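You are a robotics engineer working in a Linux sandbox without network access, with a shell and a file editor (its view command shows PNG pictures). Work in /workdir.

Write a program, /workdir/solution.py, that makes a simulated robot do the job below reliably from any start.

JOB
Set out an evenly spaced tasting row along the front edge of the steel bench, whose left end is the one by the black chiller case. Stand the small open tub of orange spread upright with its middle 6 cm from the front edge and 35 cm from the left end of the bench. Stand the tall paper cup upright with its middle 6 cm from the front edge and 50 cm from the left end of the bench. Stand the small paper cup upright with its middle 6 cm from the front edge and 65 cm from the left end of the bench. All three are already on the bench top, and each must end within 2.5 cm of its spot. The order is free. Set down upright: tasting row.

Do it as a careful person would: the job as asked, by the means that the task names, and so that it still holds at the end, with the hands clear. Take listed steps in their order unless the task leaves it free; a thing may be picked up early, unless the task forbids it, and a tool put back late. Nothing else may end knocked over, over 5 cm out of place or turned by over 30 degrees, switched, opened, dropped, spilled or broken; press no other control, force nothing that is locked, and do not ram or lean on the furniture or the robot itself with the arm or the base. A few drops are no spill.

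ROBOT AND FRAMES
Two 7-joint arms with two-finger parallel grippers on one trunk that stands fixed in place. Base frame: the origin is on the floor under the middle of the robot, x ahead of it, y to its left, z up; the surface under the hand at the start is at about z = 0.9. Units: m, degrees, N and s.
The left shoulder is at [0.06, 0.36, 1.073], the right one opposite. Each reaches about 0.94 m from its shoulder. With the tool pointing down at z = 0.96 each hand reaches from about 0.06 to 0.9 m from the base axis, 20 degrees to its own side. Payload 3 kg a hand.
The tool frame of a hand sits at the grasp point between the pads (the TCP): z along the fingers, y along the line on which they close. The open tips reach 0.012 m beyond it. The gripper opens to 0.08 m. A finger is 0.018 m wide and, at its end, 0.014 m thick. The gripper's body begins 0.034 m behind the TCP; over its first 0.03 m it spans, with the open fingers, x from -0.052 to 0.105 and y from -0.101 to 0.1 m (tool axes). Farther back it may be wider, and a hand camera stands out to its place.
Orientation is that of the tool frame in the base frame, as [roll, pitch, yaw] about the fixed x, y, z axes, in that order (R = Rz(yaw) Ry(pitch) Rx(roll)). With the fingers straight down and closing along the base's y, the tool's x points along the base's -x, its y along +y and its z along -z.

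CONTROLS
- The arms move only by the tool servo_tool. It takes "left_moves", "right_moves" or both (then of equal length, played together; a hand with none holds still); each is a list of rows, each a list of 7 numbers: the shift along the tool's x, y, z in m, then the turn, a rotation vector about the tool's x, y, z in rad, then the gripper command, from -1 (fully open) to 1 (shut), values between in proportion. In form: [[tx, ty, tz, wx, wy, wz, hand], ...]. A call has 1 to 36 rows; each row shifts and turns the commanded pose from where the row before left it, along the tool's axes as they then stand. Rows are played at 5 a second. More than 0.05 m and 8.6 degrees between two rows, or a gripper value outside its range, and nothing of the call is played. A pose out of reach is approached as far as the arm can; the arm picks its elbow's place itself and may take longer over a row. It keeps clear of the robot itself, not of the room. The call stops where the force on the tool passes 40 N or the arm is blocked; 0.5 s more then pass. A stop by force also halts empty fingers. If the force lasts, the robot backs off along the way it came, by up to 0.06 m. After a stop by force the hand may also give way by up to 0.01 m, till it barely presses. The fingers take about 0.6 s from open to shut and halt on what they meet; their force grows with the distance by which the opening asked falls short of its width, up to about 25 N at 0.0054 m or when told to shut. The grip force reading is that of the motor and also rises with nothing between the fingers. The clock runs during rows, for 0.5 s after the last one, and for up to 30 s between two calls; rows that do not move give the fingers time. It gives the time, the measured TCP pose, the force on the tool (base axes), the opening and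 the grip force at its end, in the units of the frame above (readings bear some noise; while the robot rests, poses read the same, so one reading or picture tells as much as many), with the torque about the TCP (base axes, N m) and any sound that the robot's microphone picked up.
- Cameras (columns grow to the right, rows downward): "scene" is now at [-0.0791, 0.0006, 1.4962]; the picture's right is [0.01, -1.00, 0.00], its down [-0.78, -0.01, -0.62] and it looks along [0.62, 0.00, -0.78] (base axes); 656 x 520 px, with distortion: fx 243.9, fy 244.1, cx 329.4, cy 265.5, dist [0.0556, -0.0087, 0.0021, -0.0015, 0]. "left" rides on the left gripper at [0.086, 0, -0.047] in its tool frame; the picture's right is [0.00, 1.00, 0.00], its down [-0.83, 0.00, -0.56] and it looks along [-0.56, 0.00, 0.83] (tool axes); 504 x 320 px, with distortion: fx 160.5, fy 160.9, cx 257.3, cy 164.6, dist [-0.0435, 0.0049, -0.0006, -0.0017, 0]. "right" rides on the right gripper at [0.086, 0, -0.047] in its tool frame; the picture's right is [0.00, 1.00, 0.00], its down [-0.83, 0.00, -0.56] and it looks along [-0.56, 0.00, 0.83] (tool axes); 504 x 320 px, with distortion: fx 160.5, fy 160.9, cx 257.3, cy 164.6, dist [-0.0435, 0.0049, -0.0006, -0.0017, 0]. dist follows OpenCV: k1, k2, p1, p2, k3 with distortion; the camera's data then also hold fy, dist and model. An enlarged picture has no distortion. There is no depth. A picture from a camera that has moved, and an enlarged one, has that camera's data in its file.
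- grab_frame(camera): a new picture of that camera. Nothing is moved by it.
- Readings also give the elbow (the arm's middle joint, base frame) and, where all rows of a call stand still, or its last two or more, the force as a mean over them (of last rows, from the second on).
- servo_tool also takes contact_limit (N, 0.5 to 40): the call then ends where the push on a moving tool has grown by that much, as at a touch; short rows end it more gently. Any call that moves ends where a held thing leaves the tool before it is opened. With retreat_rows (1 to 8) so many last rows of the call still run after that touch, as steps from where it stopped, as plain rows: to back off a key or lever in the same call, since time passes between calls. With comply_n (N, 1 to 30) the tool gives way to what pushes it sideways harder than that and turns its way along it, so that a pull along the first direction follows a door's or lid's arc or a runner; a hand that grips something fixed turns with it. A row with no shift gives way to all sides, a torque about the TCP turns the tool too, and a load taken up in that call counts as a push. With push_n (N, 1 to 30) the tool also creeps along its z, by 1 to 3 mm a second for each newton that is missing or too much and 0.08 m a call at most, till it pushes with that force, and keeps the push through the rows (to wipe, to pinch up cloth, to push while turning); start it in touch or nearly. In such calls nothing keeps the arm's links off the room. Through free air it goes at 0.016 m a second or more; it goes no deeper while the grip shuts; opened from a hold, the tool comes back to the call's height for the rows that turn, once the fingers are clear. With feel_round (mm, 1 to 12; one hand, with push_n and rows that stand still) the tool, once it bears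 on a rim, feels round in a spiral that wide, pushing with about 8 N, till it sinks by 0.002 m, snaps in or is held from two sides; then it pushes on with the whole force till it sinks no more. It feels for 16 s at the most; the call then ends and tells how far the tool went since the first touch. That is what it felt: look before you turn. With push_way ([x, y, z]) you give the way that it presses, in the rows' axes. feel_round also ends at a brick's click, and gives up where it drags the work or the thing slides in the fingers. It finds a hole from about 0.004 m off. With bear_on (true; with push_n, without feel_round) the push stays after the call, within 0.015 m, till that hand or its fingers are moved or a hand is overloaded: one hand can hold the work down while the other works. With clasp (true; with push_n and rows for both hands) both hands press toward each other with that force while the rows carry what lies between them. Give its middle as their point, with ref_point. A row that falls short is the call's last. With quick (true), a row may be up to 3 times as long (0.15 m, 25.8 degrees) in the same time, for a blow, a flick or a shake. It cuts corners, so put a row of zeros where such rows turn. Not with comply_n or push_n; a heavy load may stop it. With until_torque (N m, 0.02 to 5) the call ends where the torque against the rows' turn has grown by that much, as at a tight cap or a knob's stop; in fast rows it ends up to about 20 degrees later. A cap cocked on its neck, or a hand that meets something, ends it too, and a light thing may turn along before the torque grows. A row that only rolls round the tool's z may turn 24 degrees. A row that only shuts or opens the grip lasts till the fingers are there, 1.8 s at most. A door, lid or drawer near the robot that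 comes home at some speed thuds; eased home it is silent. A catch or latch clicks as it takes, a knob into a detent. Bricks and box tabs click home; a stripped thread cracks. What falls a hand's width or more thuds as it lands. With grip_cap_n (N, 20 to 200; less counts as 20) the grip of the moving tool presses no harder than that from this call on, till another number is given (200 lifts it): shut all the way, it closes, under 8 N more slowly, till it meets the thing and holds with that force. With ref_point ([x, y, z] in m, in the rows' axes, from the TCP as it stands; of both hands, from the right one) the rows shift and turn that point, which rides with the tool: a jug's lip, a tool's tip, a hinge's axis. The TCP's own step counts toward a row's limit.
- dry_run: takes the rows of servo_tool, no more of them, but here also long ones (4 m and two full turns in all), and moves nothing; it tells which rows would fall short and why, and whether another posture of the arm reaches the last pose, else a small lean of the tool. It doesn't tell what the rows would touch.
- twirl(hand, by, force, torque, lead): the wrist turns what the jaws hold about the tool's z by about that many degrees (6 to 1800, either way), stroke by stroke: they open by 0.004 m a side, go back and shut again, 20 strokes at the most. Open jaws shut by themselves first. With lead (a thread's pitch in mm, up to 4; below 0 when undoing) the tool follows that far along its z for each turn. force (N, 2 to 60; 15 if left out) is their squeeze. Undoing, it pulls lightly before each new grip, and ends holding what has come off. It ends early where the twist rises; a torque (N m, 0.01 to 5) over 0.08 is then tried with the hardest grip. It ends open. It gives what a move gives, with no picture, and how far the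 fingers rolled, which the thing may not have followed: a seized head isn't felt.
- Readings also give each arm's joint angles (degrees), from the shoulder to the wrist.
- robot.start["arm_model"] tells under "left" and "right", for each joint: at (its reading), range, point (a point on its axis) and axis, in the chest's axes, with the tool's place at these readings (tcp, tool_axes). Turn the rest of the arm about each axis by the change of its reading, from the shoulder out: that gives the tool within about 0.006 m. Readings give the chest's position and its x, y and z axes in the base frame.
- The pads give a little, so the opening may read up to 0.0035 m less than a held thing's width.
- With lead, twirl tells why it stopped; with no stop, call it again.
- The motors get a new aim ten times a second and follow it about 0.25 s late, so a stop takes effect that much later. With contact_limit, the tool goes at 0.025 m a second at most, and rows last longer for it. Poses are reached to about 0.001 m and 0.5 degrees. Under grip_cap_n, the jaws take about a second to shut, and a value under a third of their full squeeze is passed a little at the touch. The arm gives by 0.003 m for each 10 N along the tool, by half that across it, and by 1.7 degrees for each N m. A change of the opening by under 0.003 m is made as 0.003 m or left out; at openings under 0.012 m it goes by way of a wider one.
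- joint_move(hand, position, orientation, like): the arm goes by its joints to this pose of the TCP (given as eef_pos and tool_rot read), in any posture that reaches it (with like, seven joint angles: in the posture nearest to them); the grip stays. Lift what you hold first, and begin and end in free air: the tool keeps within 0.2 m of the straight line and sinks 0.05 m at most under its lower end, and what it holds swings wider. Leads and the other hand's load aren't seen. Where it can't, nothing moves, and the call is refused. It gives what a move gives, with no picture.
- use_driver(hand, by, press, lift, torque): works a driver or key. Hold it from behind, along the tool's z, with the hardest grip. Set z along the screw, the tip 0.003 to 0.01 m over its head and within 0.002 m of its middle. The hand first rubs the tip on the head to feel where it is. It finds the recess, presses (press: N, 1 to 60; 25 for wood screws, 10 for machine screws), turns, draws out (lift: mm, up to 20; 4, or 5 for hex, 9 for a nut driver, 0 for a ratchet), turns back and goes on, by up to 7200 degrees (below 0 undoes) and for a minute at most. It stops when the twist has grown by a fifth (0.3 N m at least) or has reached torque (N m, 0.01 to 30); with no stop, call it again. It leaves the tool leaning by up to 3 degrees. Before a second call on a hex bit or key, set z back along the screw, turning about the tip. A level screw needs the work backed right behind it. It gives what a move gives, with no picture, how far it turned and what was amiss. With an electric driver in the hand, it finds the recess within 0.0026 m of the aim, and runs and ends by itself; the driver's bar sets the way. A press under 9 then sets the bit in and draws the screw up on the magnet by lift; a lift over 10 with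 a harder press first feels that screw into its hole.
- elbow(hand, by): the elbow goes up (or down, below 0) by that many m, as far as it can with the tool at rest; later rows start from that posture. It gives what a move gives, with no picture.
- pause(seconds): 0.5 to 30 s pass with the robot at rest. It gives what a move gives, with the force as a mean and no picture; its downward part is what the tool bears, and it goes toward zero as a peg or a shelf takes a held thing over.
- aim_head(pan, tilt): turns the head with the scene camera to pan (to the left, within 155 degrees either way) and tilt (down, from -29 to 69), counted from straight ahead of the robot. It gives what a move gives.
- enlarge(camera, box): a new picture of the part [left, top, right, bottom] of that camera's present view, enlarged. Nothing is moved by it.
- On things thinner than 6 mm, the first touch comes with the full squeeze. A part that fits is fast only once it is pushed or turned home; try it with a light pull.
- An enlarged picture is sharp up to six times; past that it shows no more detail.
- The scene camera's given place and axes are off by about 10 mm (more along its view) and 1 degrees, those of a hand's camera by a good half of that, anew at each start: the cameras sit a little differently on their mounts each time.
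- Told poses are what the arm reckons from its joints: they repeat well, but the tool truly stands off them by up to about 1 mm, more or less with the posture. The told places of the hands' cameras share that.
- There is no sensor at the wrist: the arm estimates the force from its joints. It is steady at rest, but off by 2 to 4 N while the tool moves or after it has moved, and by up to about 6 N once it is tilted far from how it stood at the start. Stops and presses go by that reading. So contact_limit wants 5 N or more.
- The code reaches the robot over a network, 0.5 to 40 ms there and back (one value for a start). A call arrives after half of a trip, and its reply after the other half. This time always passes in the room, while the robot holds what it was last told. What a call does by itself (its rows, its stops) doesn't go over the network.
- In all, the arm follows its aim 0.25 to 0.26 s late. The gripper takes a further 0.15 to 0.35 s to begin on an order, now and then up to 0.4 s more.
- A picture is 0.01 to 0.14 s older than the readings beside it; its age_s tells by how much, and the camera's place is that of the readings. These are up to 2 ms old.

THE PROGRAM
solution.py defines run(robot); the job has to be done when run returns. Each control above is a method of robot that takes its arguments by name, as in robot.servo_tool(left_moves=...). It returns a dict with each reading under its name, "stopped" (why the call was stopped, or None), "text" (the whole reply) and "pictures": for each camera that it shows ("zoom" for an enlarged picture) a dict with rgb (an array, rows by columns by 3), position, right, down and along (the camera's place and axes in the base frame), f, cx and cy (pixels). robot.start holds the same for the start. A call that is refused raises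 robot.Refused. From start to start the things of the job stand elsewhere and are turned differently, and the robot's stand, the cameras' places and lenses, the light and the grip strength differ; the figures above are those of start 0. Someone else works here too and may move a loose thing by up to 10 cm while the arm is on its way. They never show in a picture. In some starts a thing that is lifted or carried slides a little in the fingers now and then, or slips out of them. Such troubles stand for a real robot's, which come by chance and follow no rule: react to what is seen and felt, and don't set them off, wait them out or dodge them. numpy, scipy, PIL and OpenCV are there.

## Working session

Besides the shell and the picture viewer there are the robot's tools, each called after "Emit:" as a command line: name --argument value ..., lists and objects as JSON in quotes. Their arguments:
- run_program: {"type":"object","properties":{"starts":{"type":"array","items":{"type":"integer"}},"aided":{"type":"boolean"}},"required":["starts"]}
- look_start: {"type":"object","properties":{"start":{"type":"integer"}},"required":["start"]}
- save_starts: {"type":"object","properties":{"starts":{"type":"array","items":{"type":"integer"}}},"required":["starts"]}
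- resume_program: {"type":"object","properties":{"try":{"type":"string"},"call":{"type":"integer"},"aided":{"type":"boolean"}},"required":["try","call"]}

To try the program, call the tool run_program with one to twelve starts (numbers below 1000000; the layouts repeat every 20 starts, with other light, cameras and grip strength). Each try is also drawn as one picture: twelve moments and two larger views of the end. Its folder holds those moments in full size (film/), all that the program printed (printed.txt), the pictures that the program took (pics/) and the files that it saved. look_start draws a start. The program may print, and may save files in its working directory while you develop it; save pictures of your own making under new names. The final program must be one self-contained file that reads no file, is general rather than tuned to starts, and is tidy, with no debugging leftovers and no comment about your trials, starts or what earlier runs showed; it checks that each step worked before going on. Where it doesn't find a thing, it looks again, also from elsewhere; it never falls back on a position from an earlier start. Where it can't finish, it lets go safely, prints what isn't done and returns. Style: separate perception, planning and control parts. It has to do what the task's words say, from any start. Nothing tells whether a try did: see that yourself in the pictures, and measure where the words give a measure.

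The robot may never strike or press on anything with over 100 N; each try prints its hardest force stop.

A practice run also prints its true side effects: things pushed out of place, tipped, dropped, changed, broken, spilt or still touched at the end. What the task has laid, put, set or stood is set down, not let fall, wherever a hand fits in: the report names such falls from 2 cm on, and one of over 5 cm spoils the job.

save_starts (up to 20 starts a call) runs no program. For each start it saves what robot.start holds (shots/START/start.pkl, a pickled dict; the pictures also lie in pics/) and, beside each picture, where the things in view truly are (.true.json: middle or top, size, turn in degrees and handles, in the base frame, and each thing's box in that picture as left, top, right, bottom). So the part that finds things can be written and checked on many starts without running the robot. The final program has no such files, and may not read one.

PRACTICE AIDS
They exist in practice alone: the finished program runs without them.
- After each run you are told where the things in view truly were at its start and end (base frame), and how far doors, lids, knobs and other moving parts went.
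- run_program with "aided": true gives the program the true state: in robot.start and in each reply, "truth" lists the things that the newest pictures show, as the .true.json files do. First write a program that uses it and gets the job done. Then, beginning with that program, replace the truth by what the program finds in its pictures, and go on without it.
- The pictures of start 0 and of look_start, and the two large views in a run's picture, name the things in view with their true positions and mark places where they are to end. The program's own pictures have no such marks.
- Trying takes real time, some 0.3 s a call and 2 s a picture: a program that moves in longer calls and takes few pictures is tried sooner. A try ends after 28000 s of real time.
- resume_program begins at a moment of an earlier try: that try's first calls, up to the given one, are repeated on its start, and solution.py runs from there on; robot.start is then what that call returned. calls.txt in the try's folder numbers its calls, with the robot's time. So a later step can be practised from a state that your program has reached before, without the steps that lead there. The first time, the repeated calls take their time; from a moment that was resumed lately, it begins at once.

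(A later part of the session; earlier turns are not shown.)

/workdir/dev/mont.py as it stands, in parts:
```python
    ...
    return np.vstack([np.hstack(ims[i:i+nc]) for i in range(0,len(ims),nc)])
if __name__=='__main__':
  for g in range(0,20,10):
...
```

```bash
cd /workdir; python3 -c "
import cv2
a=cv2.imread('runs/002_start2/pics/000_scene.png')[130:380,100:650]
cv2.imwrite('dev/a.png',cv2.resize(a,None,fx=2.5,fy=2.5,interpolation=cv2.INTER_CUBIC))
a=cv2.imread('runs/002_start2/pics/000_left.png');b=cv2.imread('runs/002_start2/pics/000_right.png')
import numpy as np
cv2.imwrite('dev/b.png',cv2.resize(np.vstack([a,b]),None,fx=2,fy=2,interpolation=cv2.INTER_CUBIC))
"; cat shots/0/pics/000_left.true.json | head -c 600
```

```text
{"time_s": 0.0, "things": [{"name": "pimento spread tub", "centre": [0.632, 0.199, 0.921], "size": [0.1, 0.1, 0.041], "yaw": -1.0, "tilt": 0, "foot_top_z": [0.9, 0.941], "box": [240, 87, 293, 140]}, {"name": "packing bench", "top": [0.825, -0.43, 0.9], "size": [1.92, 0.78], "yaw": -90.0}, {"name": "paper cup", "centre": [0.569, -0.171, 0.956], "size": [0.09, 0.088, 0.112], "yaw": 175.0, "tilt": 0, "foot_top_z": [0.9, 1.012], "box": [-7, 51, 99, 123]}, {"name": "used tasting cup", "centre": [0.62, -0.288, 0.935], "size": [0.065, 0.063, 0.07], "yaw": -64.0, "tilt": 0, "foot_top_z": [0.9, 0.97], 
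```

View /workdir/dev/a.png

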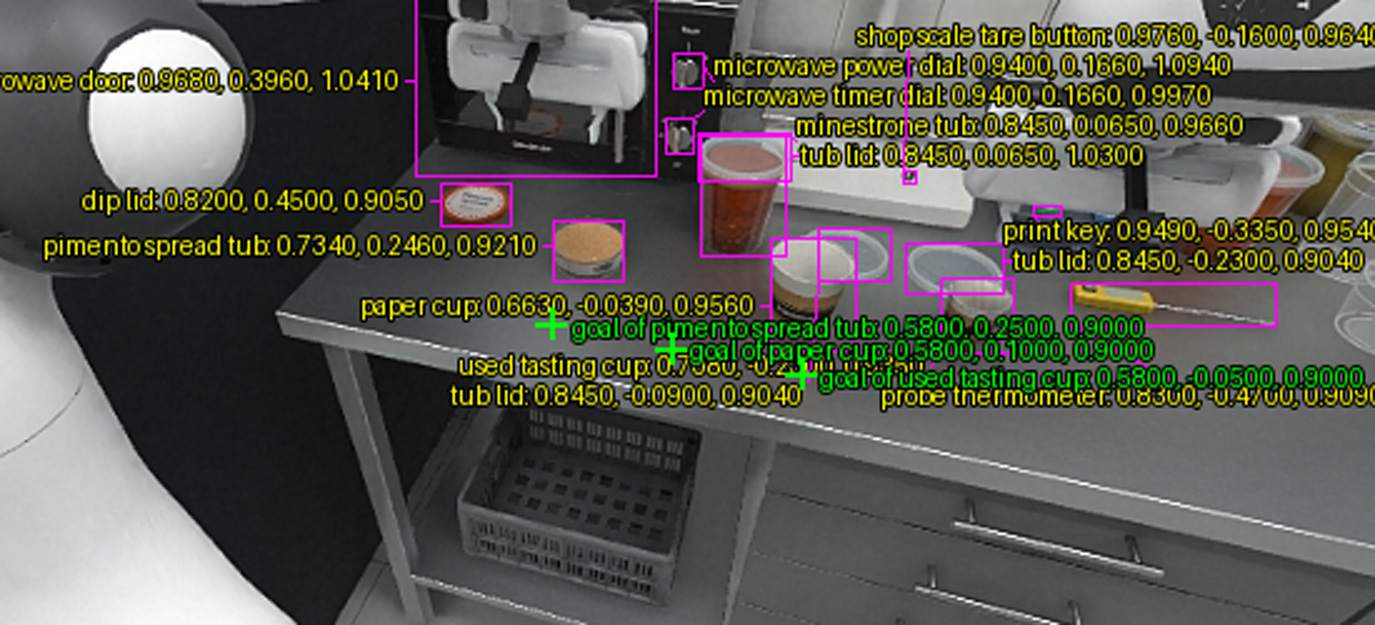

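View /workdir/dev/b.png

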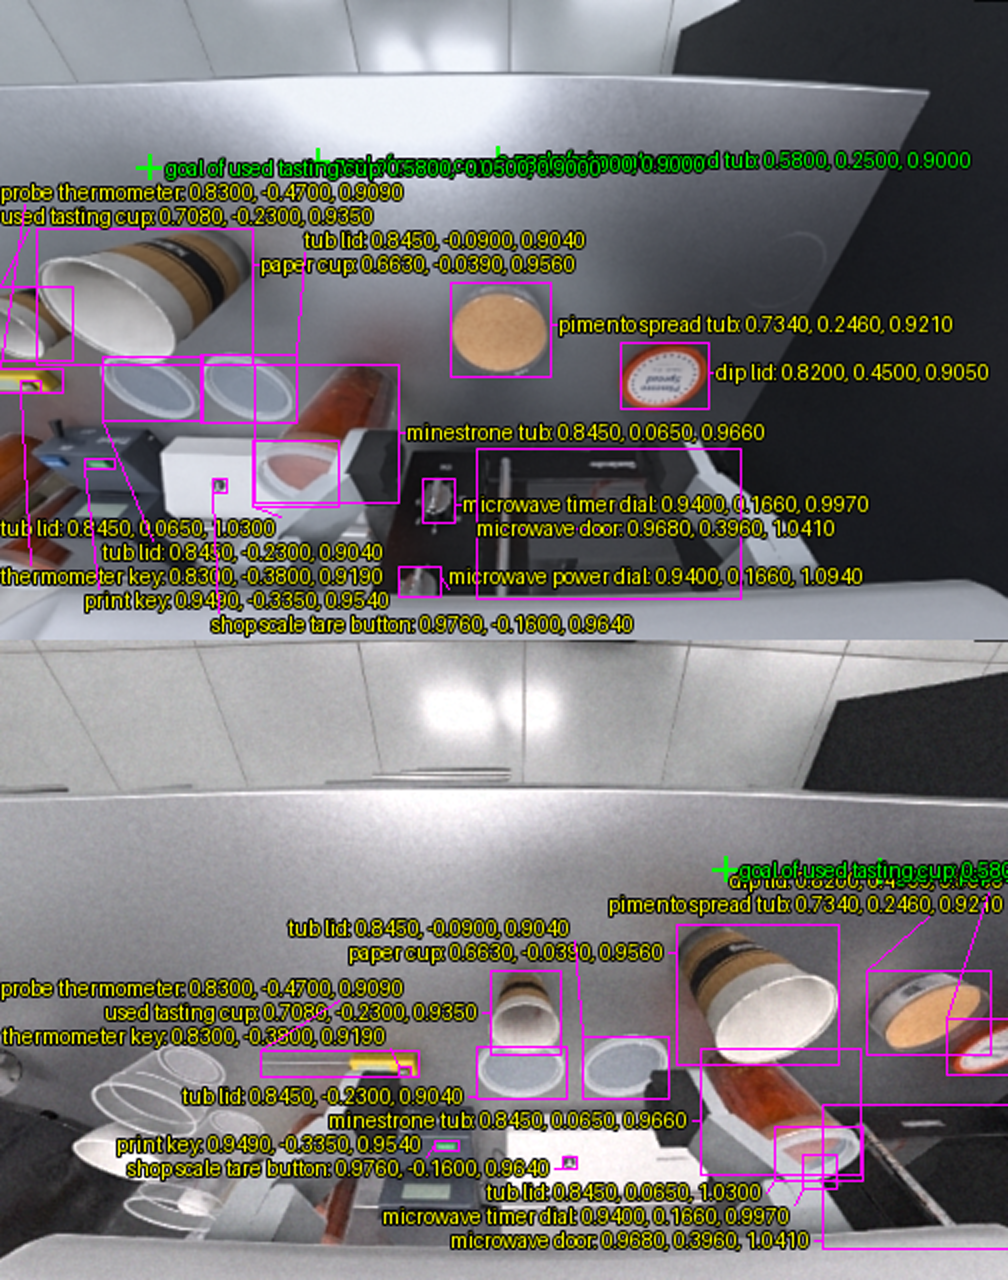

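```bash
cd /workdir; cat > dev/lib0.py <<'E'
import numpy as np, cv2, pickle, json
from scipy.spatial.transform import Rotation as Rot

def rot(rpy): return Rot.from_euler('xyz', rpy, degrees=True).as_matrix()
DOWN=np.diag([-1.,1,-1])
def Rz(a): return Rot.from_euler('z',a,degrees=True).as_matrix()
def Ry(a): return Rot.from_euler('y',a,degrees=True).as_matrix()
def Rx(a): return Rot.from_euler('x',a,degrees=True).as_matrix()
class Cam:
    def __init__(s,p):
        s.rgb=p.get('rgb'); s.pos=np.array(p['position'],float)
        R=np.array([p['right'],p['down'],p['along']],float); u,_,v=np.linalg.svd(R); s.R=u@v
        s.K=np.array([[p['f'],0,p['cx']],[0,p.get('fy',p['f']),p['cy']],[0,0,1.]])
        s.dist=np.array(p.get('dist',[0]*5),float)
    def proj(s,P):
        P=np.asarray(P,float); q=(P-s.pos)@s.R.T
        x,y=q[...,0]/q[...,2],q[...,1]/q[...,2]; r2=x*x+y*y; k1,k2,p1,p2,k3=s.dist
        g=1+k1*r2+k2*r2**2+k3*r2**3
        return np.stack([s.K[0,0]*(x*g+2*p1*x*y+p2*(r2+2*x*x))+s.K[0,2], s.K[1,1]*(y*g+p1*(r2+2*y*y)+2*p2*x*y)+s.K[1,2]],-1)
    def ray(s,uv):
        uv=np.asarray(uv,float).reshape(-1,1,2)
        n=cv2.undistortPointsIter(uv,s.K,s.dist,None,None,(3,50,1e-9)).reshape(-1,2) if hasattr(cv2,'undistortPointsIter') else cv2.undistortPoints(uv,s.K,s.dist,criteria=(3,50,1e-9)).reshape(-1,2)
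        return np.c_[n,np.ones(len(n))]@s.R
    def plane(s,uv,z):
        d=s.ray(uv); return s.pos+d*((z-s.pos[2])/d[:,2])[:,None]
class Bot:
    def __init__(s,robot):
        s.r=robot; s.s=dict(robot.start); s.g={'left':-1.,'right':-1.}
    def up(s,rep):
        s.s.update(rep); s.last=rep; return rep
    def pose(s,h): return np.array(s.s[h+'_eef_pos']),rot(s.s[h+'_tool_rot'])
    def rows(s,h,p,R,n=None,step=0.04,ang=7,g=None,frm=None):
        p0,R0=frm or s.pose(h); p=np.array(p,float); R=R0 if R is None else R
        w=Rot.from_matrix(R0.T@R).as_rotvec()
        if n is None: n=int(max(1,np.ceil(np.linalg.norm(p-p0)/step),np.ceil(np.degrees(np.linalg.norm(w))/ang)))
        if g is not None: s.g[h]=g
        out=[];Rc=R0
        for i in range(n):
            out.append([*map(float,Rc.T@(p-p0)/n),*map(float,w/n),s.g[h]]); Rc=Rc@Rot.from_rotvec(w/n).as_matrix()
        return out
    def go(s,h,p,R=None,step=0.04,g=None,n=None,**kw):
        rows=s.rows(h,p,R,step=step,g=g,n=n)
        while rows:
            rep=s.up(s.r.servo_tool(**{h+'_moves':rows[:36]},**kw)); rows=rows[36:]
            if rep['stopped']: break
        s.show(h,p); return rep
    def show(s,h,p=None):
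        print(f"t={s.s['time']}",h,None if p is None else np.round(p,4),'->',s.s[h+'_eef_pos'],s.s[h+'_tool_rot'],'F',s.s[h+'_force'],'M',s.s[h+'_moment'],'op',s.s[h+'_opening'],s.s[h+'_grip_force'],'q',s.s[h+'_joint angles'],'STOP' if s.s['stopped'] else '',s.s['stopped'] or '')
    def grip(s,h,g,n=4,**kw):
        s.g[h]=g; rep=s.up(s.r.servo_tool(**{h+'_moves':[[0,0,0,0,0,0,g]]*n},**kw)); s.show(h); return rep
    def zoom(s,cam,P,half):
        c=Cam(s.r.grab_frame(camera=cam)['pictures'][cam]); u,v=c.proj(P)
        return s.r.enlarge(camera=cam,box=[int(u-half),int(v-half),int(u+half),int(v+half)])
def truth(rep,name):
    t=rep['truth']; t=t['things'] if isinstance(t,dict) else t
    for x in t:
        if x['name']==name: return x
E
cat > dev/e1.py <<'E'
def run(robot):
    b=Bot(robot)
    print(robot.start['truth'] if 0 else type(robot.start['truth']))
    tub=np.array(truth(robot.start,'pimento spread tub')['centre']); tall=np.array(truth(robot.start,'paper cup')['centre']); small=np.array(truth(robot.start,'used tasting cup')['centre'])
    r=b.zoom('scene',tub,30); print(r['text']); print({k:(v.shape if k=='rgb' else v) for k,v in r['pictures']['zoom'].items()})
    b.zoom('scene',(tall+small)/2,45)
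    b.zoom('left',tub,40)
    rep=b.go('left',[tub[0]-0.08,tub[1]+0.03,1.03],DOWN); print(rep['text'], rep['pictures'].keys())
    b.zoom('left',tub,70)
    b.go('left',[tub[0]-0.14,tub[1]+0.03,0.98],DOWN)
    b.go('left',[tub[0]-0.14,tub[1]+0.03,0.93],DOWN)
    b.zoom('left',tub,50)
    b.go('left',[tub[0]-0.14,tub[1]+0.03,1.15],DOWN)
    b.go('right',[0.42,-0.23,1.15],DOWN)
    b.go('right',[0.42,-0.23,0.95],DOWN)
    b.zoom('right',tall,70)
    b.zoom('right',small,50)
    b.go('right',[0.42,-0.23,1.15],DOWN)
    b.go('right',[tall[0]+0.08,tall[1],1.15],DOWN)
    b.zoom('right',tall,60)
    b.go('right',[small[0]+0.08,small[1],1.12],DOWN)
    b.zoom('right',small,50)
E
cat dev/lib0.py dev/e1.py > solution.py; python3 -c "
import cv2,scipy,numpy;print(cv2.__version__,scipy.__version__,numpy.__version__)
import sys;sys.path.insert(0,'dev')
from lib0 import *
d=pickle.load(open('shots/2/start.pkl','rb'))
c=Cam(d['pictures']['left']);print(c.plane([[464.5,46],[250,37],[100,39],[400,160]],0.9))
c=Cam(d['pictures']['scene']);print(c.plane([[100+277/2.5,130+312/2.5]],0.9))
"
```

```text
4.12.0 1.16.1 2.3.5
[[0.5248789  0.58964639 0.9       ]
 [0.52312289 0.254196   0.9       ]
 [0.52082813 0.02935779 0.9       ]
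 [0.73538464 0.58587805 0.9       ]]
[[0.50290353 0.58541488 0.9       ]]
```

Emit:
run_program --starts '[0]' --aided true

```text
start 0: the program crashed; ended at 4 s after 13 calls; force stops 0; side effects: none; picture: runs/003_start0/film.png
truly, at the start (base frame, m): pimento spread tub middle [0.632, 0.199, 0.921], turned -1.0 degrees; packing bench top [0.825, -0.43, 0.9], turned -90.0 degrees; paper cup middle [0.569, -0.171, 0.956], turned 175.0 degrees; used tasting cup middle [0.62, -0.288, 0.935], turned -64.0 degrees; microwave power dial middle [0.84, 0.117, 1.094], turned to 180.0 degrees (shut 0.0, open 180.0); tub lid middle [0.745, 0.015, 1.03], turned -80.0 degrees; microwave timer dial middle [0.84, 0.117, 0.997], turned to 0.0 degrees (shut 0.0, open 300.0); minestrone tub middle [0.745, 0.015, 0.966], turned -80.0 degrees; tub lid middle [0.745, -0.28, 0.904], turned -90.0 degrees; microwave door middle [0.868, 0.346, 1.041], turned to 0.0 degrees (shut 0.0, open 100.0); thermometer key middle [0.73, -0.43, 0.919], slid to -0.0 (shut 0.0, open 0.002); tub lid middle [0.745, -0.14, 0.904], turned -90.0 degrees; shop scale tare button middle [0.876, -0.21, 0.964], slid to -0.0 (shut 0.0, open 0.002); print key middle [0.849, -0.385, 0.954], slid to -0.0 (shut 0.0, open 0.002); probe thermometer middle [0.73, -0.52, 0.909], turned -90.0 degrees; dip lid middle [0.72, 0.4, 0.905], turned -90.0 degrees
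truly, at the end (base frame, m): pimento spread tub middle [0.632, 0.199, 0.921], turned -1.0 degrees; packing bench top [0.825, -0.43, 0.9], turned -90.0 degrees; paper cup middle [0.569, -0.171, 0.956], turned 175.0 degrees; used tasting cup middle [0.62, -0.288, 0.935], turned -64.0 degrees; dip lid middle [0.72, 0.4, 0.905], turned -90.0 degrees; tub lid middle [0.745, -0.28, 0.904], turned -90.0 degrees; minestrone tub middle [0.745, 0.015, 0.966], turned -80.0 degrees; thermometer key middle [0.73, -0.43, 0.919], slid to -0.0 (shut 0.0, open 0.002); tub lid middle [0.745, -0.14, 0.904], turned -90.0 degrees; tub lid middle [0.745, 0.015, 1.03], turned -80.0 degrees; shop scale tare button middle [0.876, -0.21, 0.964], slid to -0.0 (shut 0.0, open 0.002); print key middle [0.849, -0.385, 0.954], slid to -0.0 (shut 0.0, open 0.002); probe thermometer middle [0.73, -0.52, 0.909], turned -90.0 degrees; microwave timer dial middle [0.84, 0.117, 0.997], turned to 0.0 degrees (shut 0.0, open 300.0); feed key middle [0.849, -0.455, 0.954], slid to -0.0 (shut 0.0, open 0.002); printer switch middle [0.82, -0.47, 0.918], turned to -24.0 degrees (shut -24.0, open 24.0)
truly, parts that move: microwave power dial turns from 0 (shut) to 180 (open) degrees: 180 at the start, 180 to 180 on the way, 180 at the end; microwave timer dial turns from 0 (shut) to 300 (open) degrees: 0 at the start, 0 to 0 on the way, 0 at the end; microwave door turns from 0 (shut) to 100 (open) degrees: 0 at the start, 0 to 0 on the way, 0 at the end; thermometer key slides from 0 (shut) to 2 (open) mm: -0 at the start, -0 to -0 on the way, -0 at the end; shop scale tare button slides from 0 (shut) to 2 (open) mm: -0 at the start, -0 to -0 on the way, -0 at the end; print key slides from 0 (shut) to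 2 (open) mm: -0 at the start, -0 to -0 on the way, -0 at the end; feed key slides from 0 (shut) to 2 (open) mm: -0 at the start, -0 to -0 on the way, -0 at the end; printer switch turns from -24 (shut) to 24 (open) degrees: -24 at the start, -24 to -24 on the way, -24 at the end
<class 'list'>
8.73 times; it has an f, cx and cy of its own
{'position': array([-7.9100e-02,  6.0000e-04,  1.4962e+00]), 'right': array([ 0.0065, -1.    ,  0.    ]), 'down': array([-0.7834, -0.0051, -0.6215]), 'along': array([ 0.6215,  0.004 , -0.7834]), 'f': 2129.1, 'cx': 790.2, 'cy': 742.0, 'age_s': 0.127, 'rgb': (521, 656, 3)}
t=1.9 left [0.552 0.229 1.03 ] -> [0.5523, 0.2288, 1.0305] [-179.9, 0.1, -179.9] F [1.0, 0.0, 0.1] M [0.08, 0.13, 0.09] op 0.08 0.1 q [10.4, -3.9, 4.5, 129.6, 0.4, 54.2, 14.7]  
time: 1.9
left_eef_pos: [0.5523, 0.2288, 1.0305]
left_tool_rot: [-179.9, 0.1, -179.9]
left_force: [1.0, 0.0, 0.1]
left_moment: [0.08, 0.13, 0.09]
left_opening: 0.08
left_grip_force: 0.1
left_joint angles: [10.4, -3.9, 4.5, 129.6, 0.4, 54.2, 14.7]
left_elbow: [0.118, 0.3431, 1.394]
right_eef_pos: [0.6254, -0.2746, 1.1986]
right_tool_rot: [-179.9, 0.0, -179.8]
right_force: [1.2, 0.0, 0.9]
right_moment: [-0.01, 0.2, -0.01]
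right_opening: 0.08
right_grip_force: 0.1
right_joint angles: [5.4, 1.6, 3.2, 97.7, -0.2, 80.6, 8.5]
right_elbow: [0.1511, -0.3471, 1.387]
left joints allow a turn about the tool's z of: [220.0, -100.0]
chest position: [0.0001, -0.0001, 1.0729]
chest axes: [[1.0, 0.0001, 0.0], [-0.0001, 1.0, 0.0001], [0.0, -0.0001, 1.0]]
head pan, tilt: [0.4, 51.6] dict_keys([])
t=2.9 left [0.492 0.229 0.98 ] -> [0.4915, 0.2295, 0.9797] [-180.0, 0.2, -179.9] F [0.9, -0.2, 0.0] M [0.18, 0.13, 0.14] op 0.08 0.1 q [11.3, -9.2, 5.5, 143.9, 1.2, 45.1, 16.0]  
t=3.9 left [0.492 0.229 0.93 ] -> [0.4916, 0.2289, 0.9299] [179.9, -0.2, 179.6] F [0.1, 0.5, 1.1] M [0.13, -0.07, 0.08] op 0.08 0.0 q [11.2, -3.0, 5.7, 145.7, 0.5, 37.5, 16.1]  
Traceback (most recent call last):
  File "solution.py", line 69, in run
    b.zoom('left',tub,50)
    ~~~~~~^^^^^^^^^^^^^^^
  File "solution.py", line 53, in zoom
    return s.r.enlarge(camera=cam,box=[int(u-half),int(v-half),int(u+half),int(v+half)])
           ~~~~~~~~~~~^^^^^^^^^^^^^^^^^^^^^^^^^^^^^^^^^^^^^^^^^^^^^^^^^^^^^^^^^^^^^^^^^^
Refused: 355 is not a number from 0 to 320
```

```bash
cd /workdir; ls runs/003_start0 runs/003_start0/pics; cat runs/003_start0/calls.txt | cut -c1-200
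```

```text
runs/003_start0:
calls.txt
film
film.png
pics
printed.txt
solution.py

runs/003_start0/pics:
000_left.json
000_left.png
000_right.json
000_right.png
000_scene.json
000_scene.png
001_scene.json
001_scene.png
002_zoom.json
002_zoom.png
003_scene.json
003_scene.png
004_zoom.json
004_zoom.png
005_left.json
005_left.png
006_zoom.json
006_zoom.png
008_left.json
008_left.png
009_zoom.json
009_zoom.png
012_left.json
012_left.png
1 0.1 s grab_frame
2 0.1 s enlarge
3 0.2 s grab_frame
4 0.2 s enlarge
5 0.3 s grab_frame
6 0.3 s enlarge
7 1.9 s servo_tool
8 1.9 s grab_frame
9 2.0 s enlarge
10 2.9 s servo_tool
11 3.9 s servo_tool
12 3.9 s grab_frame
```

```bash
cd /workdir; cat > dev/show.py <<'E'
import sys,cv2,numpy as np,glob
def mont(files,nc=2,H=520,W=700,out='dev/a.png'):
    ims=[]
    for f in files:
        a=cv2.imread(f) if isinstance(f,str) else f
        s=min(H/a.shape[0],W/a.shape[1]); a=cv2.resize(a,None,fx=s,fy=s,interpolation=cv2.INTER_CUBIC if s>1 else cv2.INTER_AREA)
        c=np.zeros((H,W,3),np.uint8); c[:min(H,a.shape[0]),:min(W,a.shape[1])]=a[:H,:W]
        if isinstance(f,str): cv2.putText(c,f.split('/')[-1],(5,18),0,0.55,(0,255,255),1)
        ims.append(c)
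    while len(ims)%nc: ims.append(np.zeros_like(ims[0]))
    cv2.imwrite(out,np.vstack([np.hstack(ims[i:i+nc]) for i in range(0,len(ims),nc)]))
if __name__=='__main__':
    mont(sys.argv[4:],int(sys.argv[1]),int(sys.argv[3]),int(sys.argv[2]))
E
R=runs/003_start0/pics; python3 dev/show.py 3 600 450 $R/002_zoom.png $R/004_zoom.png $R/006_zoom.png $R/008_left.png $R/009_zoom.png $R/012_left.png
```

```text
(no output)
```

View /workdir/dev/a.png

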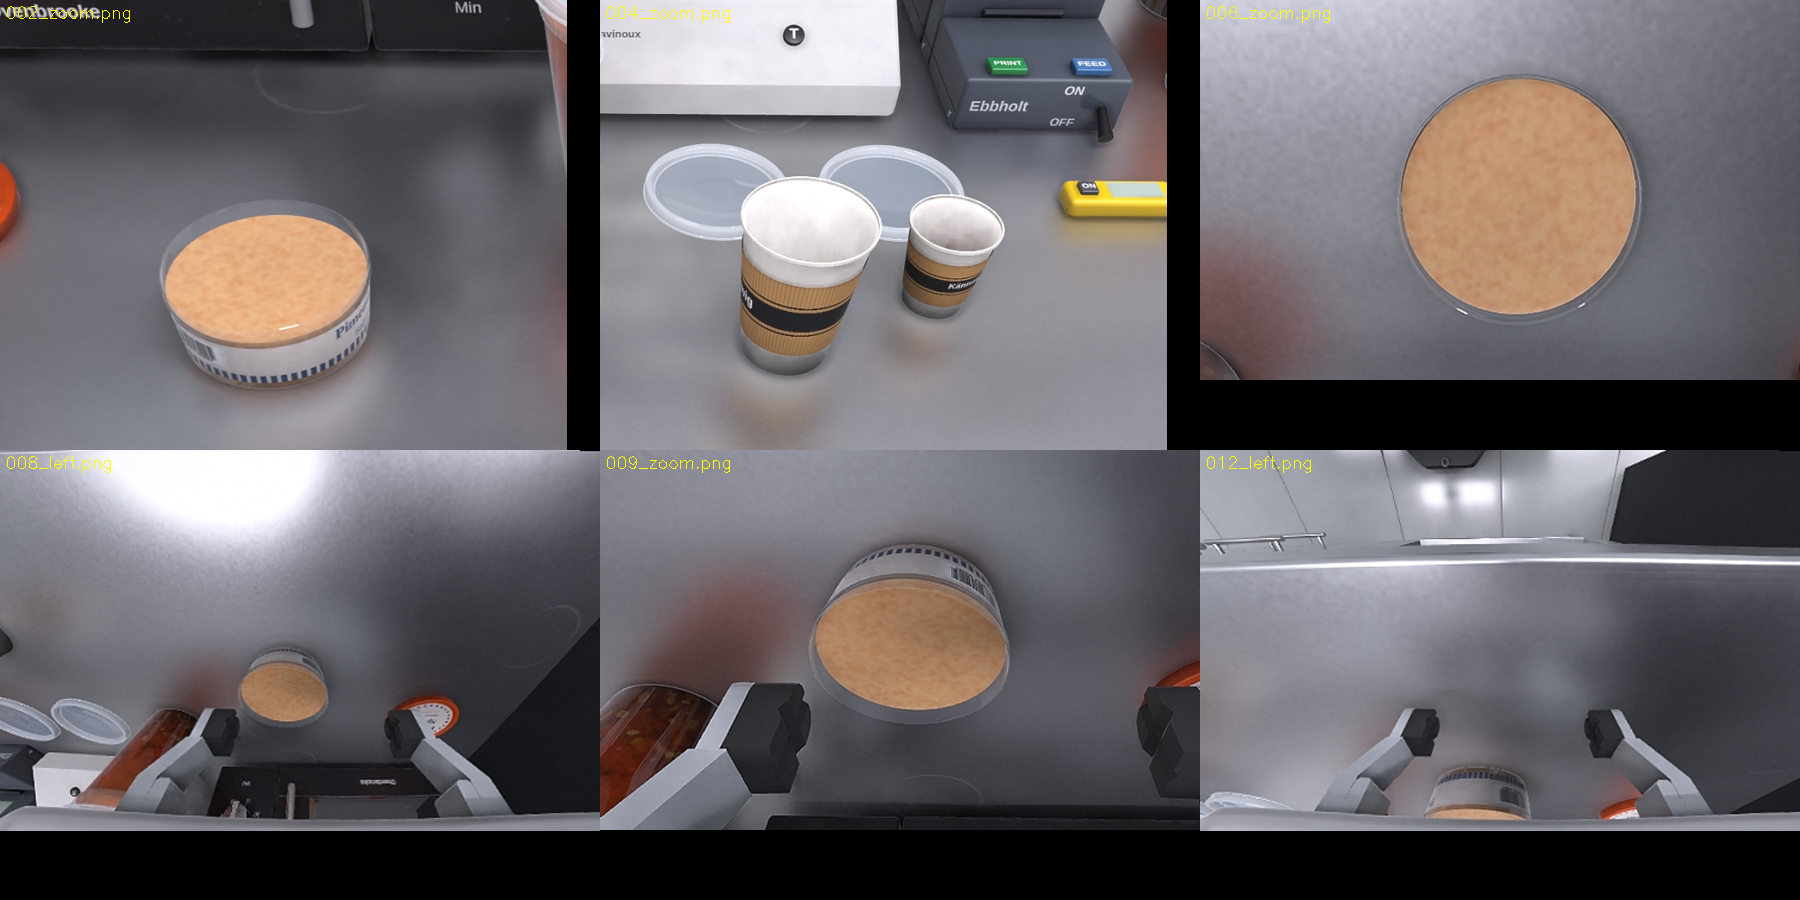

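```bash
cd /workdir; cat > dev/meas.py <<'E'
import sys;sys.path.insert(0,'dev')
from lib0 import *
from scipy.optimize import least_squares
R='runs/003_start0/pics/'
obs=[]
for n in ['002_zoom','006_zoom','009_zoom']:
    c=Cam(json.load(open(R+n+'.json'))); im=cv2.imread(R+n+'.png')
    hsv=cv2.cvtColor(cv2.GaussianBlur(im,(0,0),1),cv2.COLOR_BGR2HSV)
    m=((hsv[...,0]>8)&(hsv[...,0]<22)&(hsv[...,1]>70)&(hsv[...,2]>135)).astype(np.uint8)
    m=cv2.morphologyEx(m,cv2.MORPH_OPEN,np.ones((7,7)))
    cs=max(cv2.findContours(m,cv2.RETR_EXTERNAL,cv2.CHAIN_APPROX_NONE)[0],key=cv2.contourArea)[:,0].astype(float)
    for z in [0.928,0.932,0.936]:
        P=c.plane(cs,z)[:,:2]
        r=least_squares(lambda x:np.linalg.norm(P-x[:2],axis=1)-x[2],[*P.mean(0),0.045],loss='soft_l1',f_scale=0.0005)
        print(n,z,r.x.round(4),np.std(r.fun).round(5))
    z=0.933;P=c.plane(cs,z)[:,:2]
    r=least_squares(lambda x:np.linalg.norm(P-x[:2],axis=1)-x[2],[*P.mean(0),0.045],loss='soft_l1',f_scale=0.0005)
    big=cv2.resize(im,None,fx=2,fy=2,interpolation=cv2.INTER_CUBIC)
    a=np.linspace(0,2*np.pi,60)
    for rr,zz,col in [(r.x[2],z,(0,255,0)),(0.05,0.941,(255,0,0)),(0.044,0.9,(0,0,255))]:
        for u in c.proj(np.c_[r.x[0]+rr*np.cos(a),r.x[1]+rr*np.sin(a),zz+0*a]): cv2.circle(big,tuple(np.round(u*2+.5).astype(int)),1,col,-1)
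    u=c.proj([*r.x[:2],0.92])*2
    obs.append(big[max(0,int(u[1])-280):int(u[1])+280,int(u[0])-290:int(u[0])+290])
import show; show.mont(obs,3,560,580)
E
python3 dev/meas.py
```

```text
002_zoom 0.928 [0.5868 0.1995 0.0465] 0.00095
002_zoom 0.932 [0.5821 0.1981 0.0462] 0.00094
002_zoom 0.936 [0.5774 0.1967 0.0458] 0.00093
006_zoom 0.928 [0.6351 0.2052 0.048 ] 0.00018
006_zoom 0.932 [0.6339 0.205  0.0473] 0.00017
006_zoom 0.936 [0.6327 0.2048 0.0467] 0.00017
009_zoom 0.928 [0.6358 0.2034 0.0474] 0.00307
009_zoom 0.932 [0.6313 0.204  0.0461] 0.00298
009_zoom 0.936 [0.6267 0.2047 0.0448] 0.0029
```

View /workdir/dev/a.png

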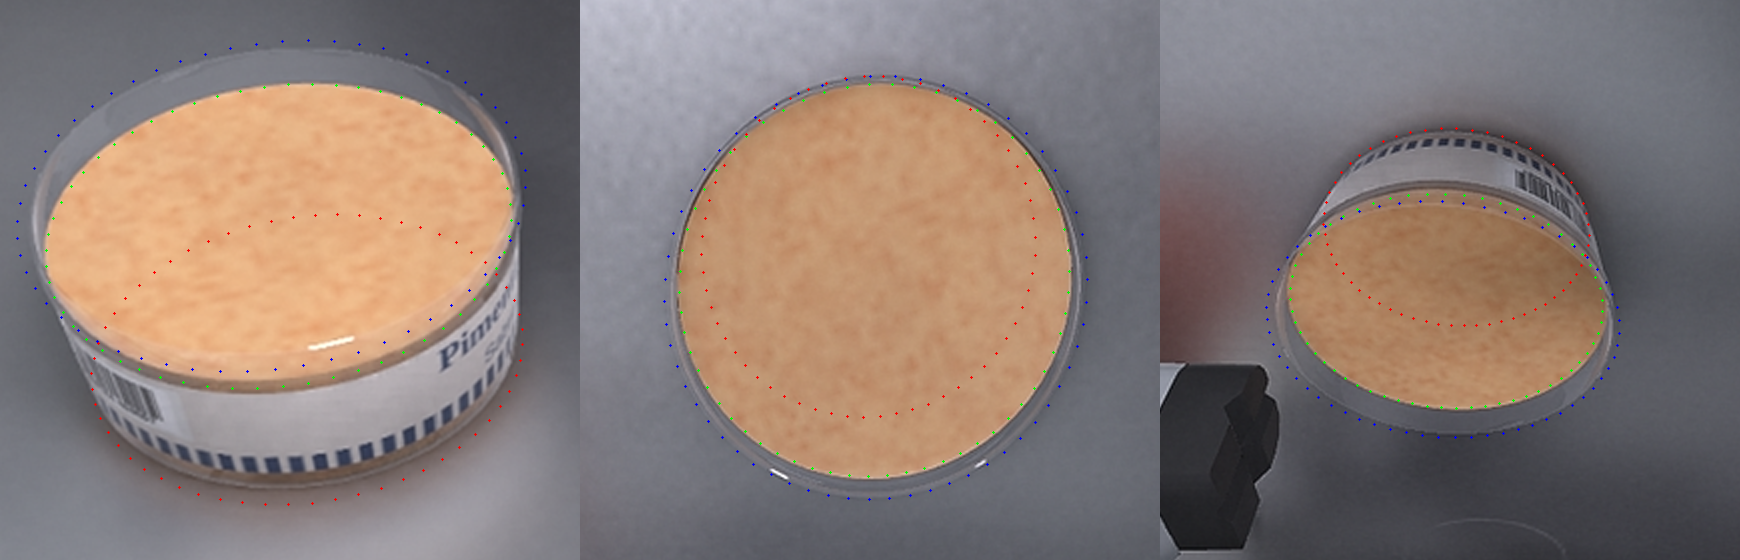

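```bash
cd /workdir; python3 - <<'E'
s=open('dev/lib0.py').read()
s=s.replace("return s.r.enlarge(camera=cam,box=[int(u-half),int(v-half),int(u+half),int(v+half)])",
"H,W=c.rgb.shape[:2]\n        return s.r.enlarge(camera=cam,box=[int(max(0,u-half)),int(max(0,v-half)),int(min(W,u+half)),int(min(H,v+half))])")
s+='''
def tell(b,name,cam='scene'):
    t=truth(b.r.grab_frame(camera=cam),name); print('   TRUE',t and (t['name'],t['centre'],t['yaw'],t['tilt'],t['foot_top_z'])); return t
def G(w): return float(1-2*w/0.08)
'''
open('dev/lib0.py','w').write(s)
E
cat > dev/e2.py <<'E'
def run(robot):
    b=Bot(robot)
    T='pimento spread tub'
    tub=np.array(truth(robot.start,T)['centre']); tall=np.array(truth(robot.start,'paper cup')['centre']); small=np.array(truth(robot.start,'used tasting cup')['centre'])
    RL=Rz(-90)@DOWN; RR=Rz(90)@DOWN
    b.go('left',[0.5,0.2,1.0],RL,g=1.)
    b.go('left',[0.5,0.2,0.925],RL)
    r=b.go('left',[0.5,0.2,0.90],RL,step=0.002,contact_limit=5); print(r['text'])
    b.go('left',[0.5,0.2,1.0],RL,g=G(0.03))
    b.go('left',[tub[0]-0.049,tub[1],1.0],RL)
    b.go('left',[tub[0]-0.049,tub[1],0.96],RL)
    b.go('left',[tub[0]-0.049,tub[1],0.9465],RL,contact_limit=5,step=0.003)
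    b.zoom('left',[tub[0]-0.049,tub[1],0.94],70)
    b.grip('left',1.,n=5); tell(b,T)
    b.zoom('left',[tub[0]-0.049,tub[1],0.94],70)
    b.go('left',[tub[0]-0.049,tub[1],0.9665],RL,step=0.004); tell(b,T)
    b.zoom('left',[tub[0]-0.049,tub[1],0.96],70)
    b.zoom('scene',tub,40)
    b.go('left',[0.48-0.049,0.2,0.9665],RL,step=0.012); tell(b,T)
    b.go('left',[0.48-0.049,0.2,0.9465],RL,step=0.004); tell(b,T)
    b.grip('left',G(0.03)); 
    b.go('left',[0.48-0.049,0.2,1.05],RL); tell(b,T)
    b.go('left',[0.43,0.3,1.15],RL)
    for name,c,r,h,gy in [('paper cup',tall,0.042,0.112,0.05),('used tasting cup',small,0.030,0.07,-0.1)]:
        z=0.9+h-0.008
        b.go('right',[c[0]-r,c[1],1.08],RR,g=G(0.03))
        b.zoom('right',c,90)
        b.go('right',[c[0]-r,c[1],z],RR,step=0.02); tell(b,name)
        b.grip('right',1.,n=5); tell(b,name)
        b.zoom('right',[c[0]-r,c[1],z],90)
        b.go('right',[c[0]-r,c[1],z+0.02],RR,step=0.005); tell(b,name)
        b.zoom('scene',c,40)
        b.go('right',[0.48-r,gy,z+0.02],RR,step=0.015); tell(b,name)
        b.go('right',[0.48-r,gy,z],RR,step=0.005); tell(b,name)
        b.grip('right',G(0.03)); tell(b,name)
        b.go('right',[0.48-r,gy,1.08],RR,step=0.02); tell(b,name)
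E
cat dev/lib0.py dev/e2.py > solution.py
```

```text
(no output)
```

Emit:
run_program --starts '[0]' --aided true

```text
start 0: the program ran to its end; ended at 59 s after 69 calls; force stops 0; side effects: none; picture: runs/004_start0/film.png
truly, at the start (base frame, m): pimento spread tub middle [0.632, 0.199, 0.921], turned -1.0 degrees; packing bench top [0.825, -0.43, 0.9], turned -90.0 degrees; paper cup middle [0.569, -0.171, 0.956], turned 175.0 degrees; used tasting cup middle [0.62, -0.288, 0.935], turned -64.0 degrees; microwave power dial middle [0.84, 0.117, 1.094], turned to 180.0 degrees (shut 0.0, open 180.0); tub lid middle [0.745, 0.015, 1.03], turned -80.0 degrees; microwave timer dial middle [0.84, 0.117, 0.997], turned to 0.0 degrees (shut 0.0, open 300.0); minestrone tub middle [0.745, 0.015, 0.966], turned -80.0 degrees; tub lid middle [0.745, -0.28, 0.904], turned -90.0 degrees; microwave door middle [0.868, 0.346, 1.041], turned to 0.0 degrees (shut 0.0, open 100.0); thermometer key middle [0.73, -0.43, 0.919], slid to -0.0 (shut 0.0, open 0.002); tub lid middle [0.745, -0.14, 0.904], turned -90.0 degrees; shop scale tare button middle [0.876, -0.21, 0.964], slid to -0.0 (shut 0.0, open 0.002); print key middle [0.849, -0.385, 0.954], slid to -0.0 (shut 0.0, open 0.002); probe thermometer middle [0.73, -0.52, 0.909], turned -90.0 degrees; dip lid middle [0.72, 0.4, 0.905], turned -90.0 degrees
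truly, at the end (base frame, m): pimento spread tub middle [0.477, 0.2, 0.921], turned -1.0 degrees; packing bench top [0.825, -0.43, 0.9], turned -90.0 degrees; paper cup middle [0.466, 0.049, 0.956], turned 175.0 degrees; used tasting cup middle [0.469, -0.101, 0.935], turned -65.0 degrees; tub lid middle [0.745, 0.015, 1.03], turned -80.0 degrees; minestrone tub middle [0.745, 0.015, 0.966], turned -80.0 degrees; cooling switch middle [0.406, 0.639, 1.175], turned to 24.0 degrees (shut -24.0, open 24.0); tub lid middle [0.745, -0.14, 0.904], turned -90.0 degrees; case light switch middle [0.335, 0.639, 1.175], turned to 24.0 degrees (shut -24.0, open 24.0); tub lid middle [0.745, -0.28, 0.904], turned -90.0 degrees; dip lid middle [0.72, 0.4, 0.905], turned -90.0 degrees; microwave power dial middle [0.84, 0.117, 1.094], turned to 180.0 degrees (shut 0.0, open 180.0)
truly, parts that move: microwave power dial turns from 0 (shut) to 180 (open) degrees: 180 at the start, 180 to 180 on the way, 180 at the end; microwave timer dial turns from 0 (shut) to 300 (open) degrees: 0 at the start, 0 to 0 on the way, 0 at the end; microwave door turns from 0 (shut) to 100 (open) degrees: 0 at the start, 0 to 0 on the way, 0 at the end; thermometer key slides from 0 (shut) to 2 (open) mm: -0 at the start, -0 to -0 on the way, -0 at the end; shop scale tare button slides from 0 (shut) to 2 (open) mm: -0 at the start, -0 to -0 on the way, -0 at the end; print key slides from 0 (shut) to 2 (open) mm: -0 at the start, -0 to -0 on the way, -0 at the end; feed key slides from 0 (shut) to 2 (open) mm: -0 at the start, -0 to -0 on the way, -0 at the end; printer switch turns from -24 (shut) to 24 (open) degrees: -24 at the start, -24 to -24 on the way, -24 at the end
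1.022])
t=40.7 right None -> [0.4365, 0.0511, 1.0101] [-179.4, -0.2, -89.9] F [2.9, 1.2, 3.8] M [0.11, 0.17, -0.02] op 0.0296 0.0 q [26.9, 5.6, 21.1, 121.4, -3.2, 53.0, -40.3]  
   TRUE ('paper cup', [0.465, 0.05, 0.957], 175.0, 1, [0.9, 1.014])
t=42.1 right [0.438 0.05  1.08 ] -> [0.4402, 0.049, 1.0744] [179.4, 0.0, -89.8] F [0.2, 0.9, 1.6] M [-0.12, -0.07, 0.12] op 0.0296 0.0 q [26.2, 2.1, 21.0, 115.5, -0.3, 63.0, -42.8]  
   TRUE ('paper cup', [0.466, 0.049, 0.956], 175.0, 0, [0.9, 1.012])
t=44.7 right [ 0.59  -0.288  1.08 ] -> [0.5885, -0.2891, 1.0784] [179.7, 0.1, -90.0] F [0.4, -0.8, 2.8] M [0.39, 0.02, 0.15] op 0.0296 0.1 q [7.5, -2.5, 0.1, 120.4, 0.2, 62.5, -82.5]  
t=46.6 right [ 0.59  -0.288  0.962] -> [0.5904, -0.2875, 0.9625] [-179.9, 0.0, -90.1] F [1.6, 0.2, 2.0] M [0.26, 0.06, 0.12] op 0.0296 0.1 q [7.4, 6.0, 0.4, 128.4, -0.1, 45.5, -82.1]  
   TRUE ('used tasting cup', [0.62, -0.288, 0.935], -64.0, 0, [0.9, 0.97])
t=48.6 right None -> [0.5909, -0.2867, 0.9662] [-179.3, 0.1, -90.0] F [0.6, 0.2, 9.1] M [0.29, -0.14, 0.04] op 0.0041 24.7 q [7.4, 5.5, 0.4, 128.6, -0.1, 45.2, -82.1]  
   TRUE ('used tasting cup', [0.615, -0.287, 0.938], -65.0, 8, [0.897, 0.979])
t=50.1 right [ 0.59  -0.288  0.982] -> [0.5898, -0.2887, 0.9782] [179.6, 0.0, -90.1] F [1.6, -0.3, 0.8] M [0.06, -0.1, 0.09] op 0.0038 25.2 q [7.3, 4.5, 0.4, 127.4, 0.0, 48.4, -82.3]  
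   TRUE ('used tasting cup', [0.613, -0.289, 0.95], -65.0, 10, [0.908, 0.991])
t=54.0 right [ 0.45  -0.1    0.982] -> [0.4505, -0.0994, 0.9818] [179.6, 0.0, -90.0] F [0.7, -0.8, 1.0] M [0.23, -0.1, 0.15] op 0.0038 24.7 q [19.8, -6.2, 13.8, 139.9, 2.3, 46.5, -58.0]  
   TRUE ('used tasting cup', [0.474, -0.099, 0.953], -65.0, 10, [0.911, 0.995])
t=55.4 right [ 0.45  -0.1    0.962] -> [0.4498, -0.1002, 0.9664] [-179.5, -0.1, -90.1] F [-3.9, -3.0, 12.0] M [0.22, -0.33, 0.0] op 0.0038 24.8 q [19.8, -5.0, 14.0, 141.4, 1.3, 43.1, -57.1]  
   TRUE ('used tasting cup', [0.474, -0.1, 0.938], -65.0, 9, [0.897, 0.979])
t=57.6 right None -> [0.4496, -0.1003, 0.9664] [-179.5, -0.1, -90.1] F [0.5, -1.5, 1.5] M [0.27, -0.22, 0.05] op 0.0299 0.0 q [19.8, -5.1, 14.0, 141.5, 1.3, 43.1, -57.0]  
   TRUE ('used tasting cup', [0.469, -0.101, 0.935], -65.0, 0, [0.9, 0.97])
t=59.4 right [ 0.45 -0.1   1.08] -> [0.4509, -0.1006, 1.0757] [179.7, 0.0, -90.2] F [1.7, -0.5, 0.2] M [0.4, 0.08, 0.07] op 0.0299 0.0 q [20.0, -13.8, 12.8, 132.8, 3.7, 61.0, -59.1]  
   TRUE ('used tasting cup', [0.469, -0.101, 0.935], -65.0, 0, [0.9, 0.97])
```

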